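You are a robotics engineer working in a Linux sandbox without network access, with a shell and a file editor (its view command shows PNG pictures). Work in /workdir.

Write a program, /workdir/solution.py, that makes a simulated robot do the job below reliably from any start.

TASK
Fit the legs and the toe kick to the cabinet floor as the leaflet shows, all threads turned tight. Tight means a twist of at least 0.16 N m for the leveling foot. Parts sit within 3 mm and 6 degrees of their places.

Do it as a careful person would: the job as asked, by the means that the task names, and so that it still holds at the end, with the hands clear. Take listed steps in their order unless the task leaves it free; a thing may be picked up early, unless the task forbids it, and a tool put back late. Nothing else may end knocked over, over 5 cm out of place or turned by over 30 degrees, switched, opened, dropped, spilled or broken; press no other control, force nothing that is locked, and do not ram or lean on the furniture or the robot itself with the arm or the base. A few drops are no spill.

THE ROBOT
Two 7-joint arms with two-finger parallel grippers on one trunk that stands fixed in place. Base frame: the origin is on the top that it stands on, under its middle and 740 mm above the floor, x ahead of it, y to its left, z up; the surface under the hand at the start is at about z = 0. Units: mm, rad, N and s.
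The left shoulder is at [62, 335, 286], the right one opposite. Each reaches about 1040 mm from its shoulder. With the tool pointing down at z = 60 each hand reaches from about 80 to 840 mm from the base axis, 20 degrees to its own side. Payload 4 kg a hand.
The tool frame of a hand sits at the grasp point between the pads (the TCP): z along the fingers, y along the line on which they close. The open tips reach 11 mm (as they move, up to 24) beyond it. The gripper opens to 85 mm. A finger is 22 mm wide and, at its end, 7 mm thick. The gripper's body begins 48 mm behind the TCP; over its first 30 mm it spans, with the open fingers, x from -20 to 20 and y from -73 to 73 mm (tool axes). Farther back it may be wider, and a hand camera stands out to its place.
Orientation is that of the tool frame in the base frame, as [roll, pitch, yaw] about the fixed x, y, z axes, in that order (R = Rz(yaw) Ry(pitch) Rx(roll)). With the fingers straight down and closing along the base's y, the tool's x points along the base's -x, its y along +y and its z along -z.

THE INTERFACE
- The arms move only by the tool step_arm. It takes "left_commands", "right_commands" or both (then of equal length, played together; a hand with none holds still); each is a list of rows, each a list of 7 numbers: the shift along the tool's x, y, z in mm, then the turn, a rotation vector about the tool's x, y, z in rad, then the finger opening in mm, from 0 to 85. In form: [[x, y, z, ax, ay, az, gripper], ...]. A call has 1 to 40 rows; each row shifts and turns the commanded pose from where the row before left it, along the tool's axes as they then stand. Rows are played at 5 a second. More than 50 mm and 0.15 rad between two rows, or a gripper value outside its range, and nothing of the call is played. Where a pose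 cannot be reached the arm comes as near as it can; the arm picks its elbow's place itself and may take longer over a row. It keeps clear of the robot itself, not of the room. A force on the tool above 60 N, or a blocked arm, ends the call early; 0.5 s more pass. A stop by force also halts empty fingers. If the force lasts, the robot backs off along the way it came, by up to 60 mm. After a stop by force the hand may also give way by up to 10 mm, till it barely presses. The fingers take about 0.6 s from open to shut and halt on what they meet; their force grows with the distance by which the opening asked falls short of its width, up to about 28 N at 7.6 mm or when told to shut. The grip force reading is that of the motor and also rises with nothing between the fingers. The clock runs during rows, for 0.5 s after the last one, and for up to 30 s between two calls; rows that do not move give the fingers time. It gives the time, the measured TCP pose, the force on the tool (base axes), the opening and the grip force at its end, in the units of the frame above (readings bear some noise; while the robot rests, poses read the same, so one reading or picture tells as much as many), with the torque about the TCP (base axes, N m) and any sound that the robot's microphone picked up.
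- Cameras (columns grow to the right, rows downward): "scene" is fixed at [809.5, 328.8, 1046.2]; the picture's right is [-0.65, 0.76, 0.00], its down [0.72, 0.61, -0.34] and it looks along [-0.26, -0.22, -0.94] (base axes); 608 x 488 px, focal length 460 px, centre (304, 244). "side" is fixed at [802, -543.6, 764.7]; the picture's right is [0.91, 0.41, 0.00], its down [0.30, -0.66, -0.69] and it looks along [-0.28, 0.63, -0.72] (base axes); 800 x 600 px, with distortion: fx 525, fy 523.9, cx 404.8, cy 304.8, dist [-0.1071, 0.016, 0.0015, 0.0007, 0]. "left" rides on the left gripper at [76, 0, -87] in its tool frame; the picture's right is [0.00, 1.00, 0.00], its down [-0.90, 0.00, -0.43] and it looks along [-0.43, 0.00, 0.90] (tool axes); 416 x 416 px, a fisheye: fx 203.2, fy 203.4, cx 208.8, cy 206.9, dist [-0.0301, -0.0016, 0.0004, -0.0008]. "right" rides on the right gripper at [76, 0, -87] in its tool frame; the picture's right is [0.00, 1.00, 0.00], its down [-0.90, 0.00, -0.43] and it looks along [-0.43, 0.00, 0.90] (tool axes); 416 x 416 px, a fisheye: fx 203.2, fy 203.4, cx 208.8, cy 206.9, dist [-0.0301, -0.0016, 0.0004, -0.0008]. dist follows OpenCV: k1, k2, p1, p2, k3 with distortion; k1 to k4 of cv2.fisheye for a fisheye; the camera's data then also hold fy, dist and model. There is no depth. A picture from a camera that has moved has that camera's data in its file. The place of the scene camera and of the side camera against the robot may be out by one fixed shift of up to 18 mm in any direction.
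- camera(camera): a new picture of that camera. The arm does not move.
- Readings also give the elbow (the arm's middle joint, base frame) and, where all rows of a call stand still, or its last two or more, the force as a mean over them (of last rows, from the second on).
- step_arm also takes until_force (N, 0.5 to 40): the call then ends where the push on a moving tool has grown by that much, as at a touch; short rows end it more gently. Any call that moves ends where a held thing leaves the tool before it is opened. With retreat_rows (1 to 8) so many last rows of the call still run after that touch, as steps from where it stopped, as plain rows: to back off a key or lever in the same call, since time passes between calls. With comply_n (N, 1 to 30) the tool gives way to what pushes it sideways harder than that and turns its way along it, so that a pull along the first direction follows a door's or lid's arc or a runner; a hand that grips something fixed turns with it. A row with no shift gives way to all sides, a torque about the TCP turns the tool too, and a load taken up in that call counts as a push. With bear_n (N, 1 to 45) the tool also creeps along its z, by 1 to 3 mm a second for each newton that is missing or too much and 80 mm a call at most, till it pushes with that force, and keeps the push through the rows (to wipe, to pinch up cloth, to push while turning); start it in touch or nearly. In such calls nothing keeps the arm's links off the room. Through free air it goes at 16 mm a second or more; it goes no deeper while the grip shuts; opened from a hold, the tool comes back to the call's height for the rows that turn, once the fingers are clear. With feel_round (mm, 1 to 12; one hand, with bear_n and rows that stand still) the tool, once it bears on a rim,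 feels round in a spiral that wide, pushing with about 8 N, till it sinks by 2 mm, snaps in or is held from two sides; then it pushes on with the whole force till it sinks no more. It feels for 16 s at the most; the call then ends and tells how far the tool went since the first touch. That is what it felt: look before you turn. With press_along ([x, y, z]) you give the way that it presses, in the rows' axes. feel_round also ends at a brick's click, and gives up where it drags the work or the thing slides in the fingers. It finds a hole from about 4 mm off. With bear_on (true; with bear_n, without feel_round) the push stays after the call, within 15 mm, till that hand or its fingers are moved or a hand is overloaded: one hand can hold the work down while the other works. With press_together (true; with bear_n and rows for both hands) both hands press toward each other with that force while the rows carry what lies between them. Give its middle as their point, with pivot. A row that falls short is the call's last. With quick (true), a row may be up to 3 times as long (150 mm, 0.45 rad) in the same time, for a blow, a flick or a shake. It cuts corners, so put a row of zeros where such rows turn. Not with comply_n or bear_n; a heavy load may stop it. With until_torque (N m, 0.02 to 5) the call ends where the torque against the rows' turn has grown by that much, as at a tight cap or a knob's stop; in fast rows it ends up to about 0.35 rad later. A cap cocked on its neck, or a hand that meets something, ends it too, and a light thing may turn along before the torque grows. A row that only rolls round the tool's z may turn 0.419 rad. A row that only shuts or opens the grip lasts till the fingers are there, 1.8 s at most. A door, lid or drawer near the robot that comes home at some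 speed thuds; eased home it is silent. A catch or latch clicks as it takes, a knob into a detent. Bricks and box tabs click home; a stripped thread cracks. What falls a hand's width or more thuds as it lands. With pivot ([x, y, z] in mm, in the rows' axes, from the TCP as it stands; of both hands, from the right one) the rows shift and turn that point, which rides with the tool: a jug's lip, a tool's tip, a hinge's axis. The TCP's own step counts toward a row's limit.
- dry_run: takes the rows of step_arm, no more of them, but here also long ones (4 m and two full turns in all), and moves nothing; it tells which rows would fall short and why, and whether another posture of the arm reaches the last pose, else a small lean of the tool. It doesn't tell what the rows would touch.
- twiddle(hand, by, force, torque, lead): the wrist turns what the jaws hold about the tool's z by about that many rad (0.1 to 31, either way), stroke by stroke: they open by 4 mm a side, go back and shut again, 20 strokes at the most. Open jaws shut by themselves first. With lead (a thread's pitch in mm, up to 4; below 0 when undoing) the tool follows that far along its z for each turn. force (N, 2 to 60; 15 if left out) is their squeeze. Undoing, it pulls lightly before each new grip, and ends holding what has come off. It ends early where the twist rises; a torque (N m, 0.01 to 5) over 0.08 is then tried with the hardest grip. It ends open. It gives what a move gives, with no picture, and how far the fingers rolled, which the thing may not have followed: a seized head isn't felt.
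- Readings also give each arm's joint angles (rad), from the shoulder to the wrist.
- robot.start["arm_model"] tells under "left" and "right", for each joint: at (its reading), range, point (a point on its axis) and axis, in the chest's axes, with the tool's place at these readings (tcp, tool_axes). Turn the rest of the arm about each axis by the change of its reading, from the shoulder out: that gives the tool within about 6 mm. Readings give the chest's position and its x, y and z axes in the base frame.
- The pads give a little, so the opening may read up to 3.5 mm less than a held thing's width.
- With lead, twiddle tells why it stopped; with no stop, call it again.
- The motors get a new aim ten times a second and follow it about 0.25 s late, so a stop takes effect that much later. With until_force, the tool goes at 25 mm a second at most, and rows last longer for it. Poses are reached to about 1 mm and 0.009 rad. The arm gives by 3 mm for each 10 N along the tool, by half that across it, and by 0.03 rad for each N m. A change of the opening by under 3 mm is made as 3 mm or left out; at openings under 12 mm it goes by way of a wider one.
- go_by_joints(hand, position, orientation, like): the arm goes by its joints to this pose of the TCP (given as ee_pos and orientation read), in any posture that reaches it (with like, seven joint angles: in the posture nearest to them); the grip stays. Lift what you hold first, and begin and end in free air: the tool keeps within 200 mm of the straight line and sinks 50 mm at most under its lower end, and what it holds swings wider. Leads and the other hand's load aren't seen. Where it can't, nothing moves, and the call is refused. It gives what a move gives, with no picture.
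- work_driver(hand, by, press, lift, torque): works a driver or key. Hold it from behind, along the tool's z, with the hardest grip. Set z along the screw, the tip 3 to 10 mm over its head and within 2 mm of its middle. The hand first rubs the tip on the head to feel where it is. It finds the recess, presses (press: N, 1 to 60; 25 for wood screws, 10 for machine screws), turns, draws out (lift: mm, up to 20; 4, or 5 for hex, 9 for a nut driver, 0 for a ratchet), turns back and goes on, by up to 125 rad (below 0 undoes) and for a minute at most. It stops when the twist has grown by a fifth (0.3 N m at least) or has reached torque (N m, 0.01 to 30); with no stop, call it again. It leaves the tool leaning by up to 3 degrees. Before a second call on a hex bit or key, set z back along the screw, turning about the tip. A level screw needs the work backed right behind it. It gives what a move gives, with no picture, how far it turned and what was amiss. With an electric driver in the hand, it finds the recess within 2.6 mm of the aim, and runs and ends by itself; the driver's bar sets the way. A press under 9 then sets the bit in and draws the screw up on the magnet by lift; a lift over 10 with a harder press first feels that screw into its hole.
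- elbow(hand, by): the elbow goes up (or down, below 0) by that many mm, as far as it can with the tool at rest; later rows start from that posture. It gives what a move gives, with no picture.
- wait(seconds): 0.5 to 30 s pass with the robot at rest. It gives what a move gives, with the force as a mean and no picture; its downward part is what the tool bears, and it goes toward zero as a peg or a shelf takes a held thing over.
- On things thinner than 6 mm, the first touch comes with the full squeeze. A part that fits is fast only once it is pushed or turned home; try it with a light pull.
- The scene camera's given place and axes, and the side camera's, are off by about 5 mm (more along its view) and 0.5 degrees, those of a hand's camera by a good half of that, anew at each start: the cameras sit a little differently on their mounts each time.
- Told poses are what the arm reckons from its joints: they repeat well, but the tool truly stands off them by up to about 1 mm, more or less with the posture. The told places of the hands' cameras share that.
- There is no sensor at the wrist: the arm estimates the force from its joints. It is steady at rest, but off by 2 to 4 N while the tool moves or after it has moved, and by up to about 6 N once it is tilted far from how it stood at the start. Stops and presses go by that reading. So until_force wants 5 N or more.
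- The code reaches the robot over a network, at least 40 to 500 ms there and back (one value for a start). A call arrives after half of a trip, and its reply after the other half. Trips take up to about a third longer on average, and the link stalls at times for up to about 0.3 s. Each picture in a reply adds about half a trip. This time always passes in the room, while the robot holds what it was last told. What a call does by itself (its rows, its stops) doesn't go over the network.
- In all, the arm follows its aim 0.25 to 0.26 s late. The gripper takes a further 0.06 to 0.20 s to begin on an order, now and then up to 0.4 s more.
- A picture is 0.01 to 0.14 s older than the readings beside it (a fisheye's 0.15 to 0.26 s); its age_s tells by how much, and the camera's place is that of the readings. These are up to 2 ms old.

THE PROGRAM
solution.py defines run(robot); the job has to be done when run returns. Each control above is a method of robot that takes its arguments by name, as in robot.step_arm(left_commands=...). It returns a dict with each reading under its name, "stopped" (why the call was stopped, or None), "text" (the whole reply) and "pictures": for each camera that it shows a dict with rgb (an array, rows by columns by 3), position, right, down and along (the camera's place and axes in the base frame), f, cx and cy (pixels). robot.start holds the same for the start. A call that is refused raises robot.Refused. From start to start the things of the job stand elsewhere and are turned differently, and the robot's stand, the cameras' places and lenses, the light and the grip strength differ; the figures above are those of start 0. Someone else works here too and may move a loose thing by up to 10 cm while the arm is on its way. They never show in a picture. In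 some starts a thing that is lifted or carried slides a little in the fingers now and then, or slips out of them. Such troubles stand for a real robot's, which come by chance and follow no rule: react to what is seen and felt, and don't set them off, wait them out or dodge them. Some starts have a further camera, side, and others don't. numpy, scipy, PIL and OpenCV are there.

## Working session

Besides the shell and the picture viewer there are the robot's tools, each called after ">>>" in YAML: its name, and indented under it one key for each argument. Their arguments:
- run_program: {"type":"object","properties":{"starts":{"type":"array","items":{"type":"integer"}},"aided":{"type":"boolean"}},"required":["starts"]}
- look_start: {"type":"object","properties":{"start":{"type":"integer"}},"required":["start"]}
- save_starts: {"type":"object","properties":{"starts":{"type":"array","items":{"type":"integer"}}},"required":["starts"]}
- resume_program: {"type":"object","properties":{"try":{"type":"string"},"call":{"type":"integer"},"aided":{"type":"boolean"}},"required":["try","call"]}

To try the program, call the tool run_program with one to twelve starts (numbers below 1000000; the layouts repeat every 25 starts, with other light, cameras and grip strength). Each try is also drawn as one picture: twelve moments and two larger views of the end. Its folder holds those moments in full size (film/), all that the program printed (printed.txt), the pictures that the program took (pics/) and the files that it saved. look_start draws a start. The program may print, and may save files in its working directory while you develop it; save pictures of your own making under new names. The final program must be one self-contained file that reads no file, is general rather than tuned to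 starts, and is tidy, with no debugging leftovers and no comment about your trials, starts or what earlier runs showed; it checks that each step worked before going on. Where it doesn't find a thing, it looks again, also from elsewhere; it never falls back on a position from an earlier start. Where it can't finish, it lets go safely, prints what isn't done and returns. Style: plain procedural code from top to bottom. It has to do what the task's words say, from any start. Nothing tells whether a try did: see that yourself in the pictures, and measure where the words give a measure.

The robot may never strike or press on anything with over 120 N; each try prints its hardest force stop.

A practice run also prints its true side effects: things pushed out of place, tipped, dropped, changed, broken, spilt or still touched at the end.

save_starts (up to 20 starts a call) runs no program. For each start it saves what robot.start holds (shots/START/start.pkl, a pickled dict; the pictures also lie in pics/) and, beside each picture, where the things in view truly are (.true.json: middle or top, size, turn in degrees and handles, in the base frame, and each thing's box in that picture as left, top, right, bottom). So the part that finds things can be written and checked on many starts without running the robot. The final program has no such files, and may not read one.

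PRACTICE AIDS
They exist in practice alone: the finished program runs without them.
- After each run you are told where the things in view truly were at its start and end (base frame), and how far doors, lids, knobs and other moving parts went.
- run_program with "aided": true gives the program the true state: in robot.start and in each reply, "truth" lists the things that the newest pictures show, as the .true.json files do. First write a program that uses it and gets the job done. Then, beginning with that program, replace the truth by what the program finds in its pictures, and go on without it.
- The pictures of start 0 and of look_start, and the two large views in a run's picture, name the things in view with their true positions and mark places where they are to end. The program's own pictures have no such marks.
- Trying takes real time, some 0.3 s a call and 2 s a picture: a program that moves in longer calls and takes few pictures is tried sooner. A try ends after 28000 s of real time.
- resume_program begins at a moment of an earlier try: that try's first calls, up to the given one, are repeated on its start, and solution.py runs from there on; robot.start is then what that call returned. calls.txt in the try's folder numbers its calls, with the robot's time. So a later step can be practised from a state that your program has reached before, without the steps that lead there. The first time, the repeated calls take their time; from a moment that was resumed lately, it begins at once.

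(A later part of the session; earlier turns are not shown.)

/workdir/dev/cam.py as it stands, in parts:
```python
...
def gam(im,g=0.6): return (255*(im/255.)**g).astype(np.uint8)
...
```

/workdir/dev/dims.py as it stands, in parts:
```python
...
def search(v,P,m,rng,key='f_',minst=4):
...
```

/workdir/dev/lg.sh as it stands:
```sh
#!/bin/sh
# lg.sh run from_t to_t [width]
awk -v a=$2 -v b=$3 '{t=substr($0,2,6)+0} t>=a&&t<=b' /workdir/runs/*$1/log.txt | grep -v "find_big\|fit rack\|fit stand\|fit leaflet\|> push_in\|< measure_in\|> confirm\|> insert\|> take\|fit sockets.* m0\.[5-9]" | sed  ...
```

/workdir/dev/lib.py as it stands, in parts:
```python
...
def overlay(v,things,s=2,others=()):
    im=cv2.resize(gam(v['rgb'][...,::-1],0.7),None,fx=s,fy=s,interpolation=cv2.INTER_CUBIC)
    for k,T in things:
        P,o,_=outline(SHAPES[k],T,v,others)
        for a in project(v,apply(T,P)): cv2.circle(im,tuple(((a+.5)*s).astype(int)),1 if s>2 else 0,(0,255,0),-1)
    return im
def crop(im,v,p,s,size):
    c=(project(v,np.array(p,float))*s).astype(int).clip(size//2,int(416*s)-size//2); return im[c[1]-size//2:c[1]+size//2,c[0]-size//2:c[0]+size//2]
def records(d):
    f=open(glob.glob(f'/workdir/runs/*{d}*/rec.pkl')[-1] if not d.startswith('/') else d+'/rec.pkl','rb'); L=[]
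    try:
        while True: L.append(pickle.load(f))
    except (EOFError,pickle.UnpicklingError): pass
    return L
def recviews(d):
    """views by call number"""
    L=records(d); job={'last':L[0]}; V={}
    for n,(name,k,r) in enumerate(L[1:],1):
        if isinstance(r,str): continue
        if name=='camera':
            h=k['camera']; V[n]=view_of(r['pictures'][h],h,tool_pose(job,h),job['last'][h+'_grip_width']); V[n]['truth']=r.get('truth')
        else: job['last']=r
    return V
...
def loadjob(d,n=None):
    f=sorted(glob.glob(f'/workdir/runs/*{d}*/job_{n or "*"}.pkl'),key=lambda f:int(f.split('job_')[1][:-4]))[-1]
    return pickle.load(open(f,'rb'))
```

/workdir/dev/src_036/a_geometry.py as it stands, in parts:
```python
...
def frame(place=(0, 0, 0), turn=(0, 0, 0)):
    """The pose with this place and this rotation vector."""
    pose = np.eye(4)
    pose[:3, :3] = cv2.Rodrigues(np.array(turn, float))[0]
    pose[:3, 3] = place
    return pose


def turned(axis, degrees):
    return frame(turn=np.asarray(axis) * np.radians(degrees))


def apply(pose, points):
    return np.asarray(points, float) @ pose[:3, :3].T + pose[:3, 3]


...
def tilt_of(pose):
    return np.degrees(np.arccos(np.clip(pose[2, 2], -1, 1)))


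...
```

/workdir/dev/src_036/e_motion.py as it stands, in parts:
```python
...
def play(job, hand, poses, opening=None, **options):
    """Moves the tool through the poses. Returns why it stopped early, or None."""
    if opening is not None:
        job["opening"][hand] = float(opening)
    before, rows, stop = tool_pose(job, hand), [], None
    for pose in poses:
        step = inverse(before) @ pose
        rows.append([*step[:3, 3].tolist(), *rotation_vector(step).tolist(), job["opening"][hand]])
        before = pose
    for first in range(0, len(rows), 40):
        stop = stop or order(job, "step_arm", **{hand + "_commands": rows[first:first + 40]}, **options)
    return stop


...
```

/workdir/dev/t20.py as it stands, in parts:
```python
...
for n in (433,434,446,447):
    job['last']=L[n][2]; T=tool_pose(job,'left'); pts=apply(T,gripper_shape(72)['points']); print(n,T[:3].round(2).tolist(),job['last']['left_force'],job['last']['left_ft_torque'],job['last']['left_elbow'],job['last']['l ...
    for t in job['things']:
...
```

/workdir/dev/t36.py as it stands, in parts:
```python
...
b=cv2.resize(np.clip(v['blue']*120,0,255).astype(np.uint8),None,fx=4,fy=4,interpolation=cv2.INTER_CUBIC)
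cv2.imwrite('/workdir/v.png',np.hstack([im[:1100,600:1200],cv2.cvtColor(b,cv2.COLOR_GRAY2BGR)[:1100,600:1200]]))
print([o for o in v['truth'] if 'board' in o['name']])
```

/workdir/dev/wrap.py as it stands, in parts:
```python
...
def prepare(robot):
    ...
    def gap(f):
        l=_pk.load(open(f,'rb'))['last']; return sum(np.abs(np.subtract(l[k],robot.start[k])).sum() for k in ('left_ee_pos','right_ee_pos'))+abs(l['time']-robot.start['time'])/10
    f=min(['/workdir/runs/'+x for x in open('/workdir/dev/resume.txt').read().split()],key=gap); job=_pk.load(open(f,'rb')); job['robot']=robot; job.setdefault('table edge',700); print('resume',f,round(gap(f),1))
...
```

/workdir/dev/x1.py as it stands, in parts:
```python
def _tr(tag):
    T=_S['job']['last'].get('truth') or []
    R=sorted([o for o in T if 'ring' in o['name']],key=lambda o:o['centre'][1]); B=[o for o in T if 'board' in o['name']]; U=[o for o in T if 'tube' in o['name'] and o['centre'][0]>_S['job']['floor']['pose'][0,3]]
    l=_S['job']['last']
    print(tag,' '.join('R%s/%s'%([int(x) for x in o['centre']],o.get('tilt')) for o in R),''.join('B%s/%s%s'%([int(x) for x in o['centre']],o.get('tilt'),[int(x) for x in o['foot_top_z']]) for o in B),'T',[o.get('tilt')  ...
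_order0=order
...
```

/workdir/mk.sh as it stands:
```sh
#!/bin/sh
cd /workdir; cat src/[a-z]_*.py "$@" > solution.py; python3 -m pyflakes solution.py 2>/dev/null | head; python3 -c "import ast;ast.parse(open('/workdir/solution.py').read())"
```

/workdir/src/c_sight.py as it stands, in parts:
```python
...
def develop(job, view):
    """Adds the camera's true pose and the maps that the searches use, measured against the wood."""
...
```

```bash
cd /workdir; grep -E "push_in|feel_round|measure_in_hand|< lower" runs/040_start167/log.txt | sed 's/  */ /g; s/step_arm //' | cut -c1-230 | head -60
```

```text
[ 223.9 #81] < measure_in_hand right tube(586.9 29.1 75.2|y86.8 t0.1) view => (586.5 27.9 74.6|y86.5 t0.7)
[ 223.9 #81] > push_in right tube(586.5 27.9 74.6|y86.5 t0.7) (589.9 59.1 40.0|y86.6 t0.0) (589.9 59.1 18.0|y86.6 t0.0)
[ 231.1 #85] < lower right tube(586.5 27.9 74.6|y86.5 t0.7) (589.9 59.1 31.0|y86.6 t0.0) 2 6 => -0.37
[ 232.1 #86] < lower right tube(589.6 58.2 30.6|y86.5 t0.3) (589.7 58.7 27.0|y86.5 t0.0) 4 9 => 0.81
[ 234.2 #87] < lower right tube(589.8 59.1 27.8|y86.4 t0.6) (589.7 58.7 16.0|y86.5 t0.0) 2 8 => 1.92
[ 234.2 #87] < push_in => -0.08
[ 270.1 #106] < measure_in_hand right tube(430.0 41.4 75.0|y177.0 t0.4) view => (429.2 40.5 73.7|y172.2 t0.3)
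[ 270.1 #106] > push_in right tube(429.2 40.5 73.7|y172.2 t0.3) (446.0 67.8 40.0|y176.7 t0.0) (446.0 67.8 18.0|y176.7 t0.0)
[ 277.1 #110] < lower right tube(429.2 40.5 73.7|y172.2 t0.3) (446.0 67.8 31.0|y176.7 t0.0) 2 6 => 7.36
[ 280.3 #111] * right {'bear_n': 10, 'feel_round': 3} p [445.3 67.8 99.2] F [-1.5 0.7 2.9] w 32.0 dt3.2 the right tool went since the first touch: [-0.3, -0.1, -20.6] stopped in row 10 (right hand): it sank and bears again, or is 
[ 281.4 #112] < lower right tube(445.4 67.7 17.8|y176.8 t0.3) (445.7 67.7 16.0|y176.8 t0.0) 2 8 => 2.06
[ 281.4 #112] < push_in => 0.06
[ 315.3 #131] < measure_in_hand right tube(550.7 -164.4 75.0|y86.9 t0.1) view => (550.4 -164.9 74.5|y86.6 t0.5)
[ 315.3 #131] > push_in right tube(550.4 -164.9 74.5|y86.6 t0.5) (577.4 -150.2 40.0|y86.7 t0.0) (577.4 -150.2 18.0|y86.7 t0.0)
[ 319.8 #133] < lower right tube(550.4 -164.9 74.5|y86.6 t0.5) (577.4 -150.2 31.0|y86.7 t0.0) 2 6 => 7.14
[ 323.8 #134] * right {'bear_n': 10, 'feel_round': 3} p [ 577.8 -149.9 98.1] F [ 2.8 -0.8 2.9] w 32.0 dt4.0 the right tool went since the first touch: [-0.3, -0.7, -21.1] stopped in row 10 (right hand): it sank and bears again, or
[ 324.8 #135] < lower right tube(577.0 -150.5 16.9|y86.6 t0.2) (577.2 -150.4 16.0|y86.6 t0.0) 2 8 => 1.04
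[ 324.8 #135] < push_in => -0.96
[ 356.5 #155] < measure_in_hand right tube(406.8 -154.4 75.2|y86.7 t0.2) view => (406.3 -155.0 74.1|y88.5 t0.9)
[ 356.5 #155] > push_in right tube(406.3 -155.0 74.1|y88.5 t0.9) (434.1 -141.4 40.0|y86.7 t0.0) (434.1 -141.4 18.0|y86.7 t0.0)
[ 363.0 #159] < lower right tube(406.3 -155.0 74.1|y88.5 t0.9) (434.1 -141.4 31.0|y86.7 t0.0) 2 6 => 8.33
[ 380.4 #160] * right {'bear_n': 10, 'feel_round': 3} p [ 436.8 -140.8 118.6] F [ 1.1 -2.8 9.2] w 31.2 dt17.4 the right tool went since the first touch: [-0.3, -1.3, -2.2]
[ 381.9 #161] < lower right tube(434.2 -142.4 37.0|y86.8 t0.3) (434.1 -141.9 27.0|y86.8 t0.0) 4 9 => 10.22
[ 383.4 #162] < lower right tube(432.7 -142.3 37.2|y86.2 t0.2) (434.1 -141.9 16.0|y86.8 t0.0) 2 8 => 21.07
[ 384.7 #163] < lower right tube(431.0 -142.3 37.1|y86.3 t0.6) (434.1 -141.9 27.0|y86.8 t0.0) 4 9 => 9.96
[ 386.3 #164] < lower right tube(431.2 -142.3 37.0|y86.7 t0.6) (434.1 -141.9 16.0|y86.8 t0.0) 2 8 => 20.95
[ 387.7 #165] < lower right tube(431.1 -141.6 37.0|y86.7 t0.4) (434.1 -141.9 27.0|y86.8 t0.0) 4 9 => 9.91
[ 389.2 #166] < lower right tube(432.3 -141.6 36.9|y86.7 t0.4) (434.1 -141.9 16.0|y86.8 t0.0) 2 8 => 20.91
[ 389.2 #166] < push_in => 18.91
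[ 392.6 #169] < measure_in_hand right tube(406.7 -153.5 75.4|y86.8 t0.1) view => (407.5 -152.2 78.1|y95.8 t1.1)
[ 392.6 #169] > push_in right tube(407.5 -152.2 78.1|y95.8 t1.1) (433.6 -141.3 40.0|y86.7 t0.0) (433.6 -141.3 18.0|y86.7 t0.0)
[ 399.1 #173] < lower right tube(407.5 -152.2 78.1|y95.8 t1.1) (433.6 -141.3 31.0|y86.7 t0.0) 2 6 => 8.57
[ 416.6 #174] * right {'bear_n': 10, 'feel_round': 3} p [ 436.8 -138.5 117.7] F [ 1.2 -1.7 9.3] w 31.2 dt17.5 the right tool went since the first touch: [0.0, 1.6, -0.9]
[ 416.6 #174] < push_in => 20.86
[ 419.9 #177] < measure_in_hand right tube(405.2 -149.2 75.7|y86.6 t0.1) view => (407.0 -149.2 76.7|y90.1 t1.7)
[ 419.9 #177] > push_in right tube(407.0 -149.2 76.7|y90.1 t1.7) (434.0 -141.5 40.0|y92.8 t0.0) (434.0 -141.5 18.0|y92.8 t0.0)
[ 426.5 #181] < lower right tube(407.0 -149.2 76.7|y90.1 t1.7) (434.0 -141.5 31.0|y92.8 t0.0) 2 6 => 8.56
[ 443.9 #182] * right {'bear_n': 10, 'feel_round': 3} p [ 438.8 -138.7 116.5] F [-0.4 1.7 8.7] w 31.7 dt17.4 the right tool went since the first touch: [1.4, 1.4, -1.0]
[ 443.9 #182] < push_in => 20.74
[ 447.2 #185] < measure_in_hand right tube(405.3 -147.4 75.5|y86.6 t0.3) view => (405.4 -147.2 76.4|y87.7 t0.7)
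[ 447.2 #185] > push_in right tube(405.4 -147.2 76.4|y87.7 t0.7) (433.9 -141.6 40.0|y80.8 t0.0) (433.9 -141.6 18.0|y80.8 t0.0)
[ 452.8 #188] < lower right tube(405.4 -147.2 76.4|y87.7 t0.7) (433.9 -141.6 31.0|y80.8 t0.0) 2 6 => 8.56
[ 470.2 #189] * right {'bear_n': 10, 'feel_round': 3} p [ 434.4 -141.3 93.6] F [1. 1. 4.2] w 31.7 dt17.4 the right tool went since the first touch: [-3.2, -0.7, -22.8] stopped in row 10 (right hand): it sank and bears again, or is
[ 471.2 #190] < lower right tube(428.7 -142.3 16.9|y84.8 t1.4) (431.3 -141.9 16.0|y84.8 t0.0) 2 8 => 0.78
[ 471.2 #190] < push_in => -1.22
[ 508.7 #211] < measure_in_hand left ring(535.8 -147.1 142.4|y-3.0 t0.4) view => (534.9 -146.9 142.5|y-5.5 t3.0)
[ 508.7 #211] > push_in left ring(534.9 -146.9 142.5|y-5.5 t3.0) (575.4 -150.5 108.0|y-3.4 t0.0) (576.2 -150.8 40.0|y-3.4 t0.0)
[ 513.7 #213] < lower left ring(534.9 -146.9 142.5|y-5.5 t3.0) (575.4 -150.5 99.0|y-3.4 t0.0) 2 6 => 0.06
[ 516.6 #214] < lower left ring(575.2 -150.8 99.1|y-3.2 t0.0) (576.1 -150.9 49.0|y-3.2 t0.0) 4 9 => 22.06
[ 521.0 #215] < lower left ring(576.2 -150.6 71.1|y-3.2 t0.0) (576.1 -150.9 38.0|y-3.2 t0.0) 2 8 => 1.87
[ 521.0 #215] < push_in => -0.13
[ 555.3 #234] < measure_in_hand left ring(558.7 61.9 143.2|y-3.4 t0.1) view => (557.8 62.0 142.1|y-2.9 t0.8)
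[ 555.3 #234] > push_in left ring(557.8 62.0 142.1|y-2.9 t0.8) (587.8 58.5 108.0|y-3.5 t0.0) (588.2 58.9 40.0|y-3.5 t0.0)
[ 559.9 #236] < lower left ring(557.8 62.0 142.1|y-2.9 t0.8) (587.8 58.5 99.0|y-3.5 t0.0) 2 6 => -0.90
[ 562.7 #237] < lower left ring(587.4 58.3 98.1|y-4.0 t0.3) (588.1 58.8 49.0|y-4.0 t0.0) 4 9 => 22.89
[ 566.9 #238] < lower left ring(588.5 58.0 71.9|y-3.9 t0.4) (588.1 58.8 38.0|y-4.0 t0.0) 2 8 => 1.49
[ 566.9 #238] < push_in => -0.51
[ 603.4 #258] < measure_in_hand left foot(441.7 -113.0 144.1|y-123.2 t0.2) view => (441.5 -113.1 144.7|y-123.8 t0.1)
[ 603.4 #258] > push_in left foot(441.5 -113.1 144.7|y-123.8 t0.1) (433.0 -141.4 108.0|y-123.5 t0.0) (432.9 -141.5 92.0|y-123.5 t0.0)
[ 609.0 #261] < lower left foot(441.5 -113.1 144.7|y-123.8 t0.1) (433.0 -141.4 99.0|y-123.5 t0.0) 2 6 => -0.34
```

```bash
cd /workdir/dev; cat > t43.py <<'E'
from lib import *
L=records('/workdir/runs/040_start169')
for n in list(range(494,517))+list(range(528,552)):
    name,k,r=L[n]
    if name=='camera': print(n,'camera'); continue
    print(n,name,{a:b for a,b in k.items() if 'until' in a},r['left_ee_pos'],r['left_force'],r['left_ft_torque'],r['left_grip_width'],r['left_finger_force'],(r['stopped'] or '')[:30],[l for l in r['text'].split('\n') if 'heard' in l])
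ims=[]
for n in range(494,552):
    name,k,r=L[n]
    if name=='camera' and n<517 or name=='camera' and 536<n<546: ims.append(cv2.putText(gam(r['pictures']['left']['rgb'][...,::-1].copy(),0.7),str(n),(5,25),0,0.8,(0,255,0),2))
cv2.imwrite('/workdir/v.png',np.hstack([cv2.resize(i,None,fx=1.1,fy=1.1) for i in ims[:4]]))
E
python3 t43.py
```

```text
494 step_arm {} [390.8, 343.4, 163.2] [1.2, 2.4, 2.6] [-0.48, 0.19, 0.07] 35.7 0.1  []
495 camera
496 step_arm {} [391.6, 344.5, 137.9] [0.7, 2.5, 2.5] [-0.36, 0.03, -0.13] 35.7 0.1  []
497 step_arm {'until_force': 12} [392.0, 344.7, 104.4] [1.6, 2.2, 0.3] [-0.27, 0.21, -0.01] 35.7 0.0  []
498 step_arm {} [391.9, 344.7, 104.3] [0.4, 2.1, 0.7] [-0.32, 0.18, -0.04] 11.9 44.1  []
499 step_arm {} [391.6, 344.5, 184.3] [0.9, 1.9, -1.9] [-0.17, 0.09, -0.12] 11.9 43.9  []
500 step_arm {} [391.9, 344.1, 243.8] [1.9, 1.8, -1.4] [-0.28, 0.24, -0.11] 11.9 43.8  []
501 go_by_joints {} [615.8, 49.4, 243.2] [-0.4, 3.8, -0.9] [-0.6, 0.04, -0.09] 11.9 43.3  []
502 step_arm {} [615.4, 49.8, 226.8] [0.2, 2.9, -2.3] [-0.44, -0.04, -0.09] 11.9 43.8  []
503 camera
504 step_arm {} [628.4, 17.4, 226.5] [0.5, 1.0, -2.1] [-0.25, 0.07, -0.14] 11.9 43.6  []
505 step_arm {} [628.1, 17.7, 123.6] [0.8, 0.0, 5.7] [-0.11, 0.12, 0.03] 11.9 44.0  []
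506 step_arm {'until_force': 6} [627.4, 17.8, 123.7] [0.9, 1.2, 0.2] [-0.18, 0.06, -0.03] 11.9 43.2 stopped in row 4 (left hand):  []
507 step_arm {} [628.4, 18.2, 123.6] [1.2, -0.6, 2.4] [0.06, 0.15, 0.03] 11.9 43.5  []
508 step_arm {} [628.7, 18.9, 232.7] [0.9, 1.6, -1.2] [-0.18, 0.06, -0.03] 11.9 44.2  []
509 step_arm {} [628.5, 18.9, 243.7] [1.4, 3.1, -1.3] [-0.47, 0.18, -0.09] 11.9 43.4  []
510 go_by_joints {} [391.0, 343.8, 243.0] [0.7, -0.2, -1.8] [0.09, -0.01, -0.13] 11.9 44.2  []
511 step_arm {} [391.7, 343.9, 174.4] [1.5, 3.3, -1.6] [-0.38, 0.14, -0.06] 11.9 43.9  []
512 step_arm {} [391.7, 343.9, 139.1] [-1.9, 1.6, 11.8] [-0.45, -0.05, -0.16] 11.9 44.0  []
513 step_arm {'until_force': 7} [391.9, 343.8, 139.0] [0.5, 2.7, 2.1] [-0.25, -0.15, 0.03] 11.9 43.5 stopped in row 3 (left hand):  []
514 step_arm {} [391.8, 343.8, 138.9] [0.4, 2.5, 2.4] [-0.44, -0.05, -0.1] 36.4 0.1  []
515 step_arm {} [391.5, 344.5, 198.8] [0.8, 1.5, 1.0] [-0.24, 0.05, -0.13] 36.4 0.0  []
516 go_by_joints {} [381.7, 419.3, 228.6] [0.1, 0.9, 0.5] [-0.25, -0.13, -0.19] 36.4 0.1  []
528 camera
529 go_by_joints {} [608.1, 150.0, 179.6] [0.6, 1.4, 2.0] [-0.13, 0.05, -0.11] 36.4 0.1  []
530 step_arm {} [607.1, 148.6, 171.3] [2.4, 1.5, 1.5] [-0.15, 0.31, -0.16] 36.4 0.1  []
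531 camera
532 step_arm {} [607.1, 148.8, 180.3] [2.5, 1.0, 0.4] [-0.15, 0.38, -0.23] 36.4 0.1  []
533 go_by_joints {} [606.8, -61.8, 179.6] [0.4, 2.0, 0.0] [-0.29, 0.07, -0.18] 36.4 0.0  []
534 step_arm {} [607.3, -62.1, 170.7] [1.2, 1.4, 1.7] [-0.07, 0.12, 0.04] 36.4 0.0  []
535 camera
536 step_arm {} [607.0, -62.1, 180.8] [3.0, 2.3, -0.1] [-0.34, 0.23, -0.4] 36.4 0.0  []
537 go_by_joints {} [389.8, 342.8, 179.8] [2.2, -0.8, 2.1] [0.29, 0.24, -0.15] 36.4 0.1  []
538 step_arm {} [391.3, 342.9, 164.0] [0.1, 1.4, 1.2] [-0.19, -0.03, -0.04] 36.4 0.0  []
539 camera
540 step_arm {} [390.6, 344.1, 138.5] [-1.1, 1.3, 2.1] [-0.25, -0.32, -0.03] 36.4 0.2  []
541 step_arm {'until_force': 12} [390.8, 344.3, 105.1] [1.6, 1.2, 2.4] [-0.17, 0.2, -0.1] 36.4 0.1  []
542 step_arm {} [390.5, 343.0, 103.9] [0.3, 2.1, 2.7] [-0.31, 0.07, -0.1] 36.4 0.0  []
543 step_arm {} [390.5, 343.0, 104.0] [0.3, 1.7, 2.6] [-0.26, 0.06, -0.07] 11.9 44.0  []
544 step_arm {} [391.1, 343.4, 183.7] [1.8, 1.7, -2.0] [-0.15, 0.28, -0.35] 11.9 43.4  []
545 step_arm {} [391.6, 343.5, 244.3] [0.1, 1.1, -3.1] [-0.21, -0.16, -0.07] 11.9 43.6  []
546 go_by_joints {} [616.4, 46.3, 243.5] [0.3, 2.5, -1.4] [-0.21, 0.12, -0.12] 11.9 43.8  []
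547 step_arm {} [616.4, 47.5, 225.2] [0.1, 3.7, -2.0] [-0.42, 0.05, -0.21] 11.9 43.3  []
548 camera
549 step_arm {} [628.0, 16.7, 224.8] [1.7, 1.0, -2.7] [-0.16, 0.24, -0.07] 11.9 43.5  []
550 step_arm {} [628.4, 16.1, 120.7] [-0.3, 0.7, 1.0] [-0.09, 0.01, -0.05] 11.9 43.8  []
551 step_arm {'until_force': 6} [629.1, 16.3, 88.3] [0.9, 0.4, 0.5] [-0.14, 0.18, -0.06] 11.9 43.9 stopped in row 21 (left hand): []
```

View /workdir/v.png

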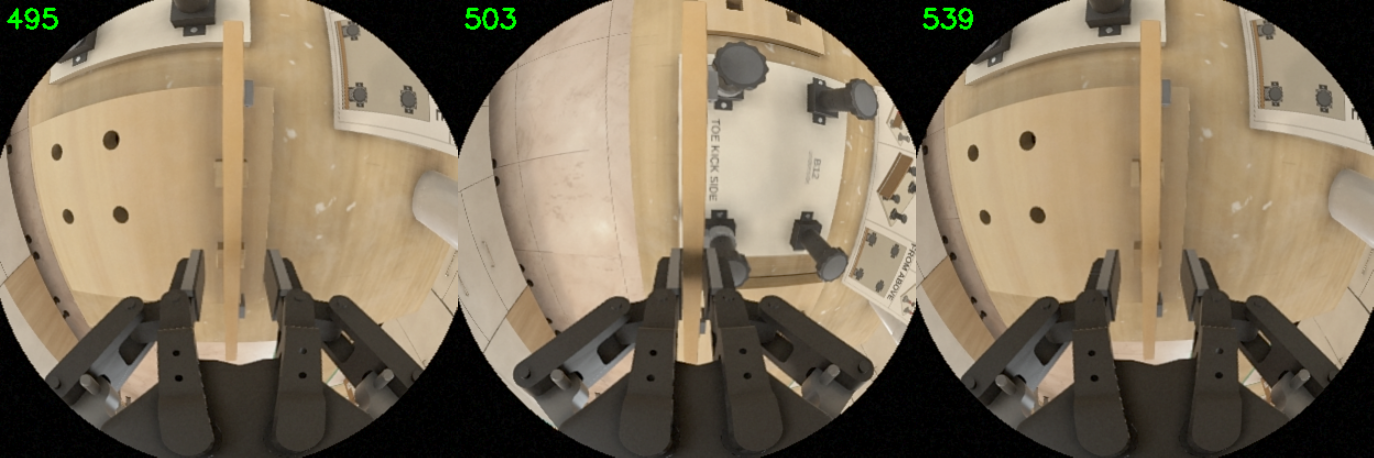

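```bash
cd /workdir/dev; cat > t44.py <<'E'
import glob,re,sys,collections
for r in sys.argv[1:]:
    S=collections.defaultdict(list)
    for d in sorted(glob.glob(f'/workdir/runs/{r}_*')):
        try: L=open(d+'/log.txt').read().split('\n')
        except: continue
        new=False
        for i,l in enumerate(L):
            if '> insert' in l: new=True
            m=re.search(r'> push_in +(\w+) (\w+)',l)
            if m and new:
                new=False
                for k in L[i+1:]:
                    if '< lower' in k: v=float(k.split('=>')[1]); break
                S[m[2],m[1]].append((v,d[-3:]))
    for k,v in sorted(S.items()):
        bad=[s for x,s in v if x>(3.5 if k[0]=='tube' else 5)]
        print(r,k,len(v),'missed',len(bad),' '.join(bad))
E
python3 t44.py 025 030 032 033 040
cat > t45.py <<'E'
from lib import *
d='/workdir/runs/040_start167'
V=recviews(d); job=loadjob('040_start167',[int(f.split('job_')[1][:-4]) for f in sorted(glob.glob(d+'/job_*.pkl'),key=lambda f:int(f.split('job_')[1][:-4]))][4])
ims=[]
for n,P in ((155,frame((406.3,-155.0,74.1))@turned(Z,88.5)),(169,frame((407.5,-152.2,78.1))@turned(Z,95.8)),(185,frame((405.4,-147.2,76.4))@turned(Z,87.7))):
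    v=develop(job,V[n]); im=overlay(v,[('tube',P),('sockets',job['floor']['pose'])],4); ims.append(crop(im,v,apply(P,(0,0,10)),4,520)); print(v['tool'],180-tilt_of(v['tool']))
cv2.imwrite('/workdir/v.png',np.hstack(ims))
E
python3 t45.py; ./lg.sh 040_start167 325 360 170
```

```text
025 ('foot', 'left') 46 missed 3 104 105 106
025 ('foot', 'right') 2 missed 0 
025 ('ring', 'left') 24 missed 1 104
025 ('tube', 'right') 48 missed 15 100 101 101 103 103 104 104 106 108 108 109 109 109 110 110
030 ('foot', 'left') 41 missed 3 115 118 t32
030 ('foot', 'right') 2 missed 1 119
030 ('ring', 'left') 22 missed 1 121
030 ('tube', 'left') 2 missed 1 121
030 ('tube', 'right') 43 missed 17 113 113 113 113 115 115 115 115 116 116 116 118 118 119 120 122 122
032 ('foot', 'left') 41 missed 3 123 124 127
032 ('foot', 'right') 3 missed 0 
032 ('ring', 'left') 22 missed 2 129 133
032 ('tube', 'right') 45 missed 12 123 123 124 124 126 127 128 128 130 131 132 132
033 ('foot', 'left') 44 missed 2 138 141
033 ('foot', 'right') 4 missed 0 
033 ('ring', 'left') 24 missed 3 138 138 139
033 ('tube', 'left') 1 missed 1 139
033 ('tube', 'right') 47 missed 10 137 138 138 139 140 141 141 143 143 144
040 ('foot', 'left') 44 missed 1 164
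040 ('foot', 'right') 4 missed 0 
040 ('ring', 'left') 24 missed 3 158 168 169
040 ('ring', 'right') 1 missed 0 
040 ('tube', 'left') 2 missed 1 169
040 ('tube', 'right') 46 missed 12 158 159 160 161 165 166 167 167 167 169 169 169
[[   0.88    0.45   -0.15  408.3 ]
 [   0.44   -0.89   -0.08 -153.8 ]
 [  -0.17   -0.     -0.99  155.7 ]
 [   0.      0.      0.      1.  ]] 9.797999088916356
[[   0.89    0.42   -0.17  409.8 ]
 [   0.42   -0.91   -0.08 -151.9 ]
 [  -0.18   -0.     -0.98  157.  ]
 [   0.      0.      0.      1.  ]] 10.600107504273694
[[   0.95    0.21   -0.22  408.8 ]
 [   0.21   -0.98   -0.05 -146.5 ]
 [  -0.22    0.     -0.97  153.3 ]
 [   0.      0.      0.      1.  ]] 12.891867881047887
[328.2 #137] < insert => True
[328.2 #138] fit tube 1 (576.8 -150.3 15.5|y86.4 t1.0) m0.92 d [0.3 -0.5 -2.5] 
[328.2 #138] < confirm => True
[328.2 #138] > fit_part tube 3
[328.2 #138] < choose tube 3 => [tube(334.2 -388.4 1.8|y57.4 t0.2) plan<right w32 o56 cost0.8 lean10> True]
[328.2 #138] > inspect right tube(334.2 -388.4 1.8|y57.4 t0.2)
[337.8 #144] refine tube 2 (333.8 -388.1 0.2|y52.8 t0.3) m0.76 d [-0.5 0.2 -1.6] 
[337.8 #144] < choose tube 3 => [tube(333.8 -388.1 0.2|y52.8 t0.3) plan<right w32 o56 cost0.8 lean10> True]
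[341.1 #146] fit tube 1 (333.8 -387.7 0.0|y52.5 t0.4) m0.80 d [-0. 0.4 -0.2] 
[350.6 #151] < take => True
[356.5 #155] refine tube 1 (406.3 -155.0 74.1|y88.5 t0.9) m0.81 d [-0.5 -0.6 -1.1] 
```

View /workdir/v.png

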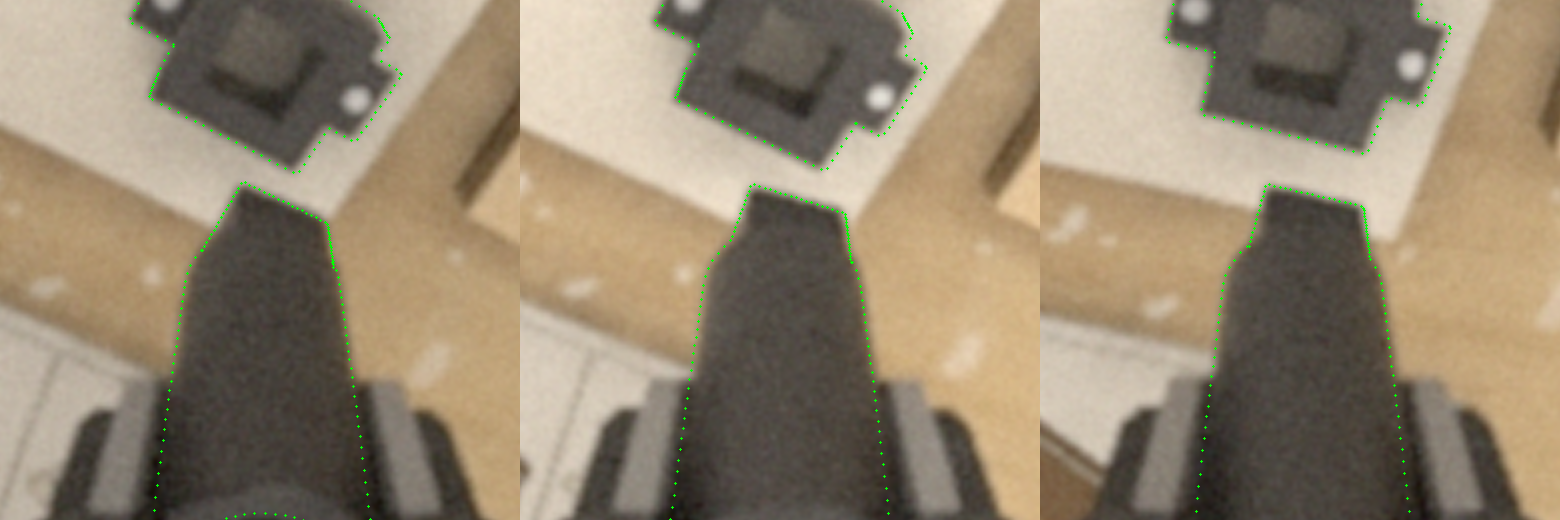

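```bash
cd /workdir; ./mk.sh; cp solution.py dev/final_041.py; rm -rf dev/src_041; cp -r src dev/src_041; grep -n -i -E "open\(|pickle|truth|debug|trial|start [0-9]" solution.py; awk 'length>110' solution.py | wc -l; wc -l solution.py
```

```text
0
1854 solution.py
```

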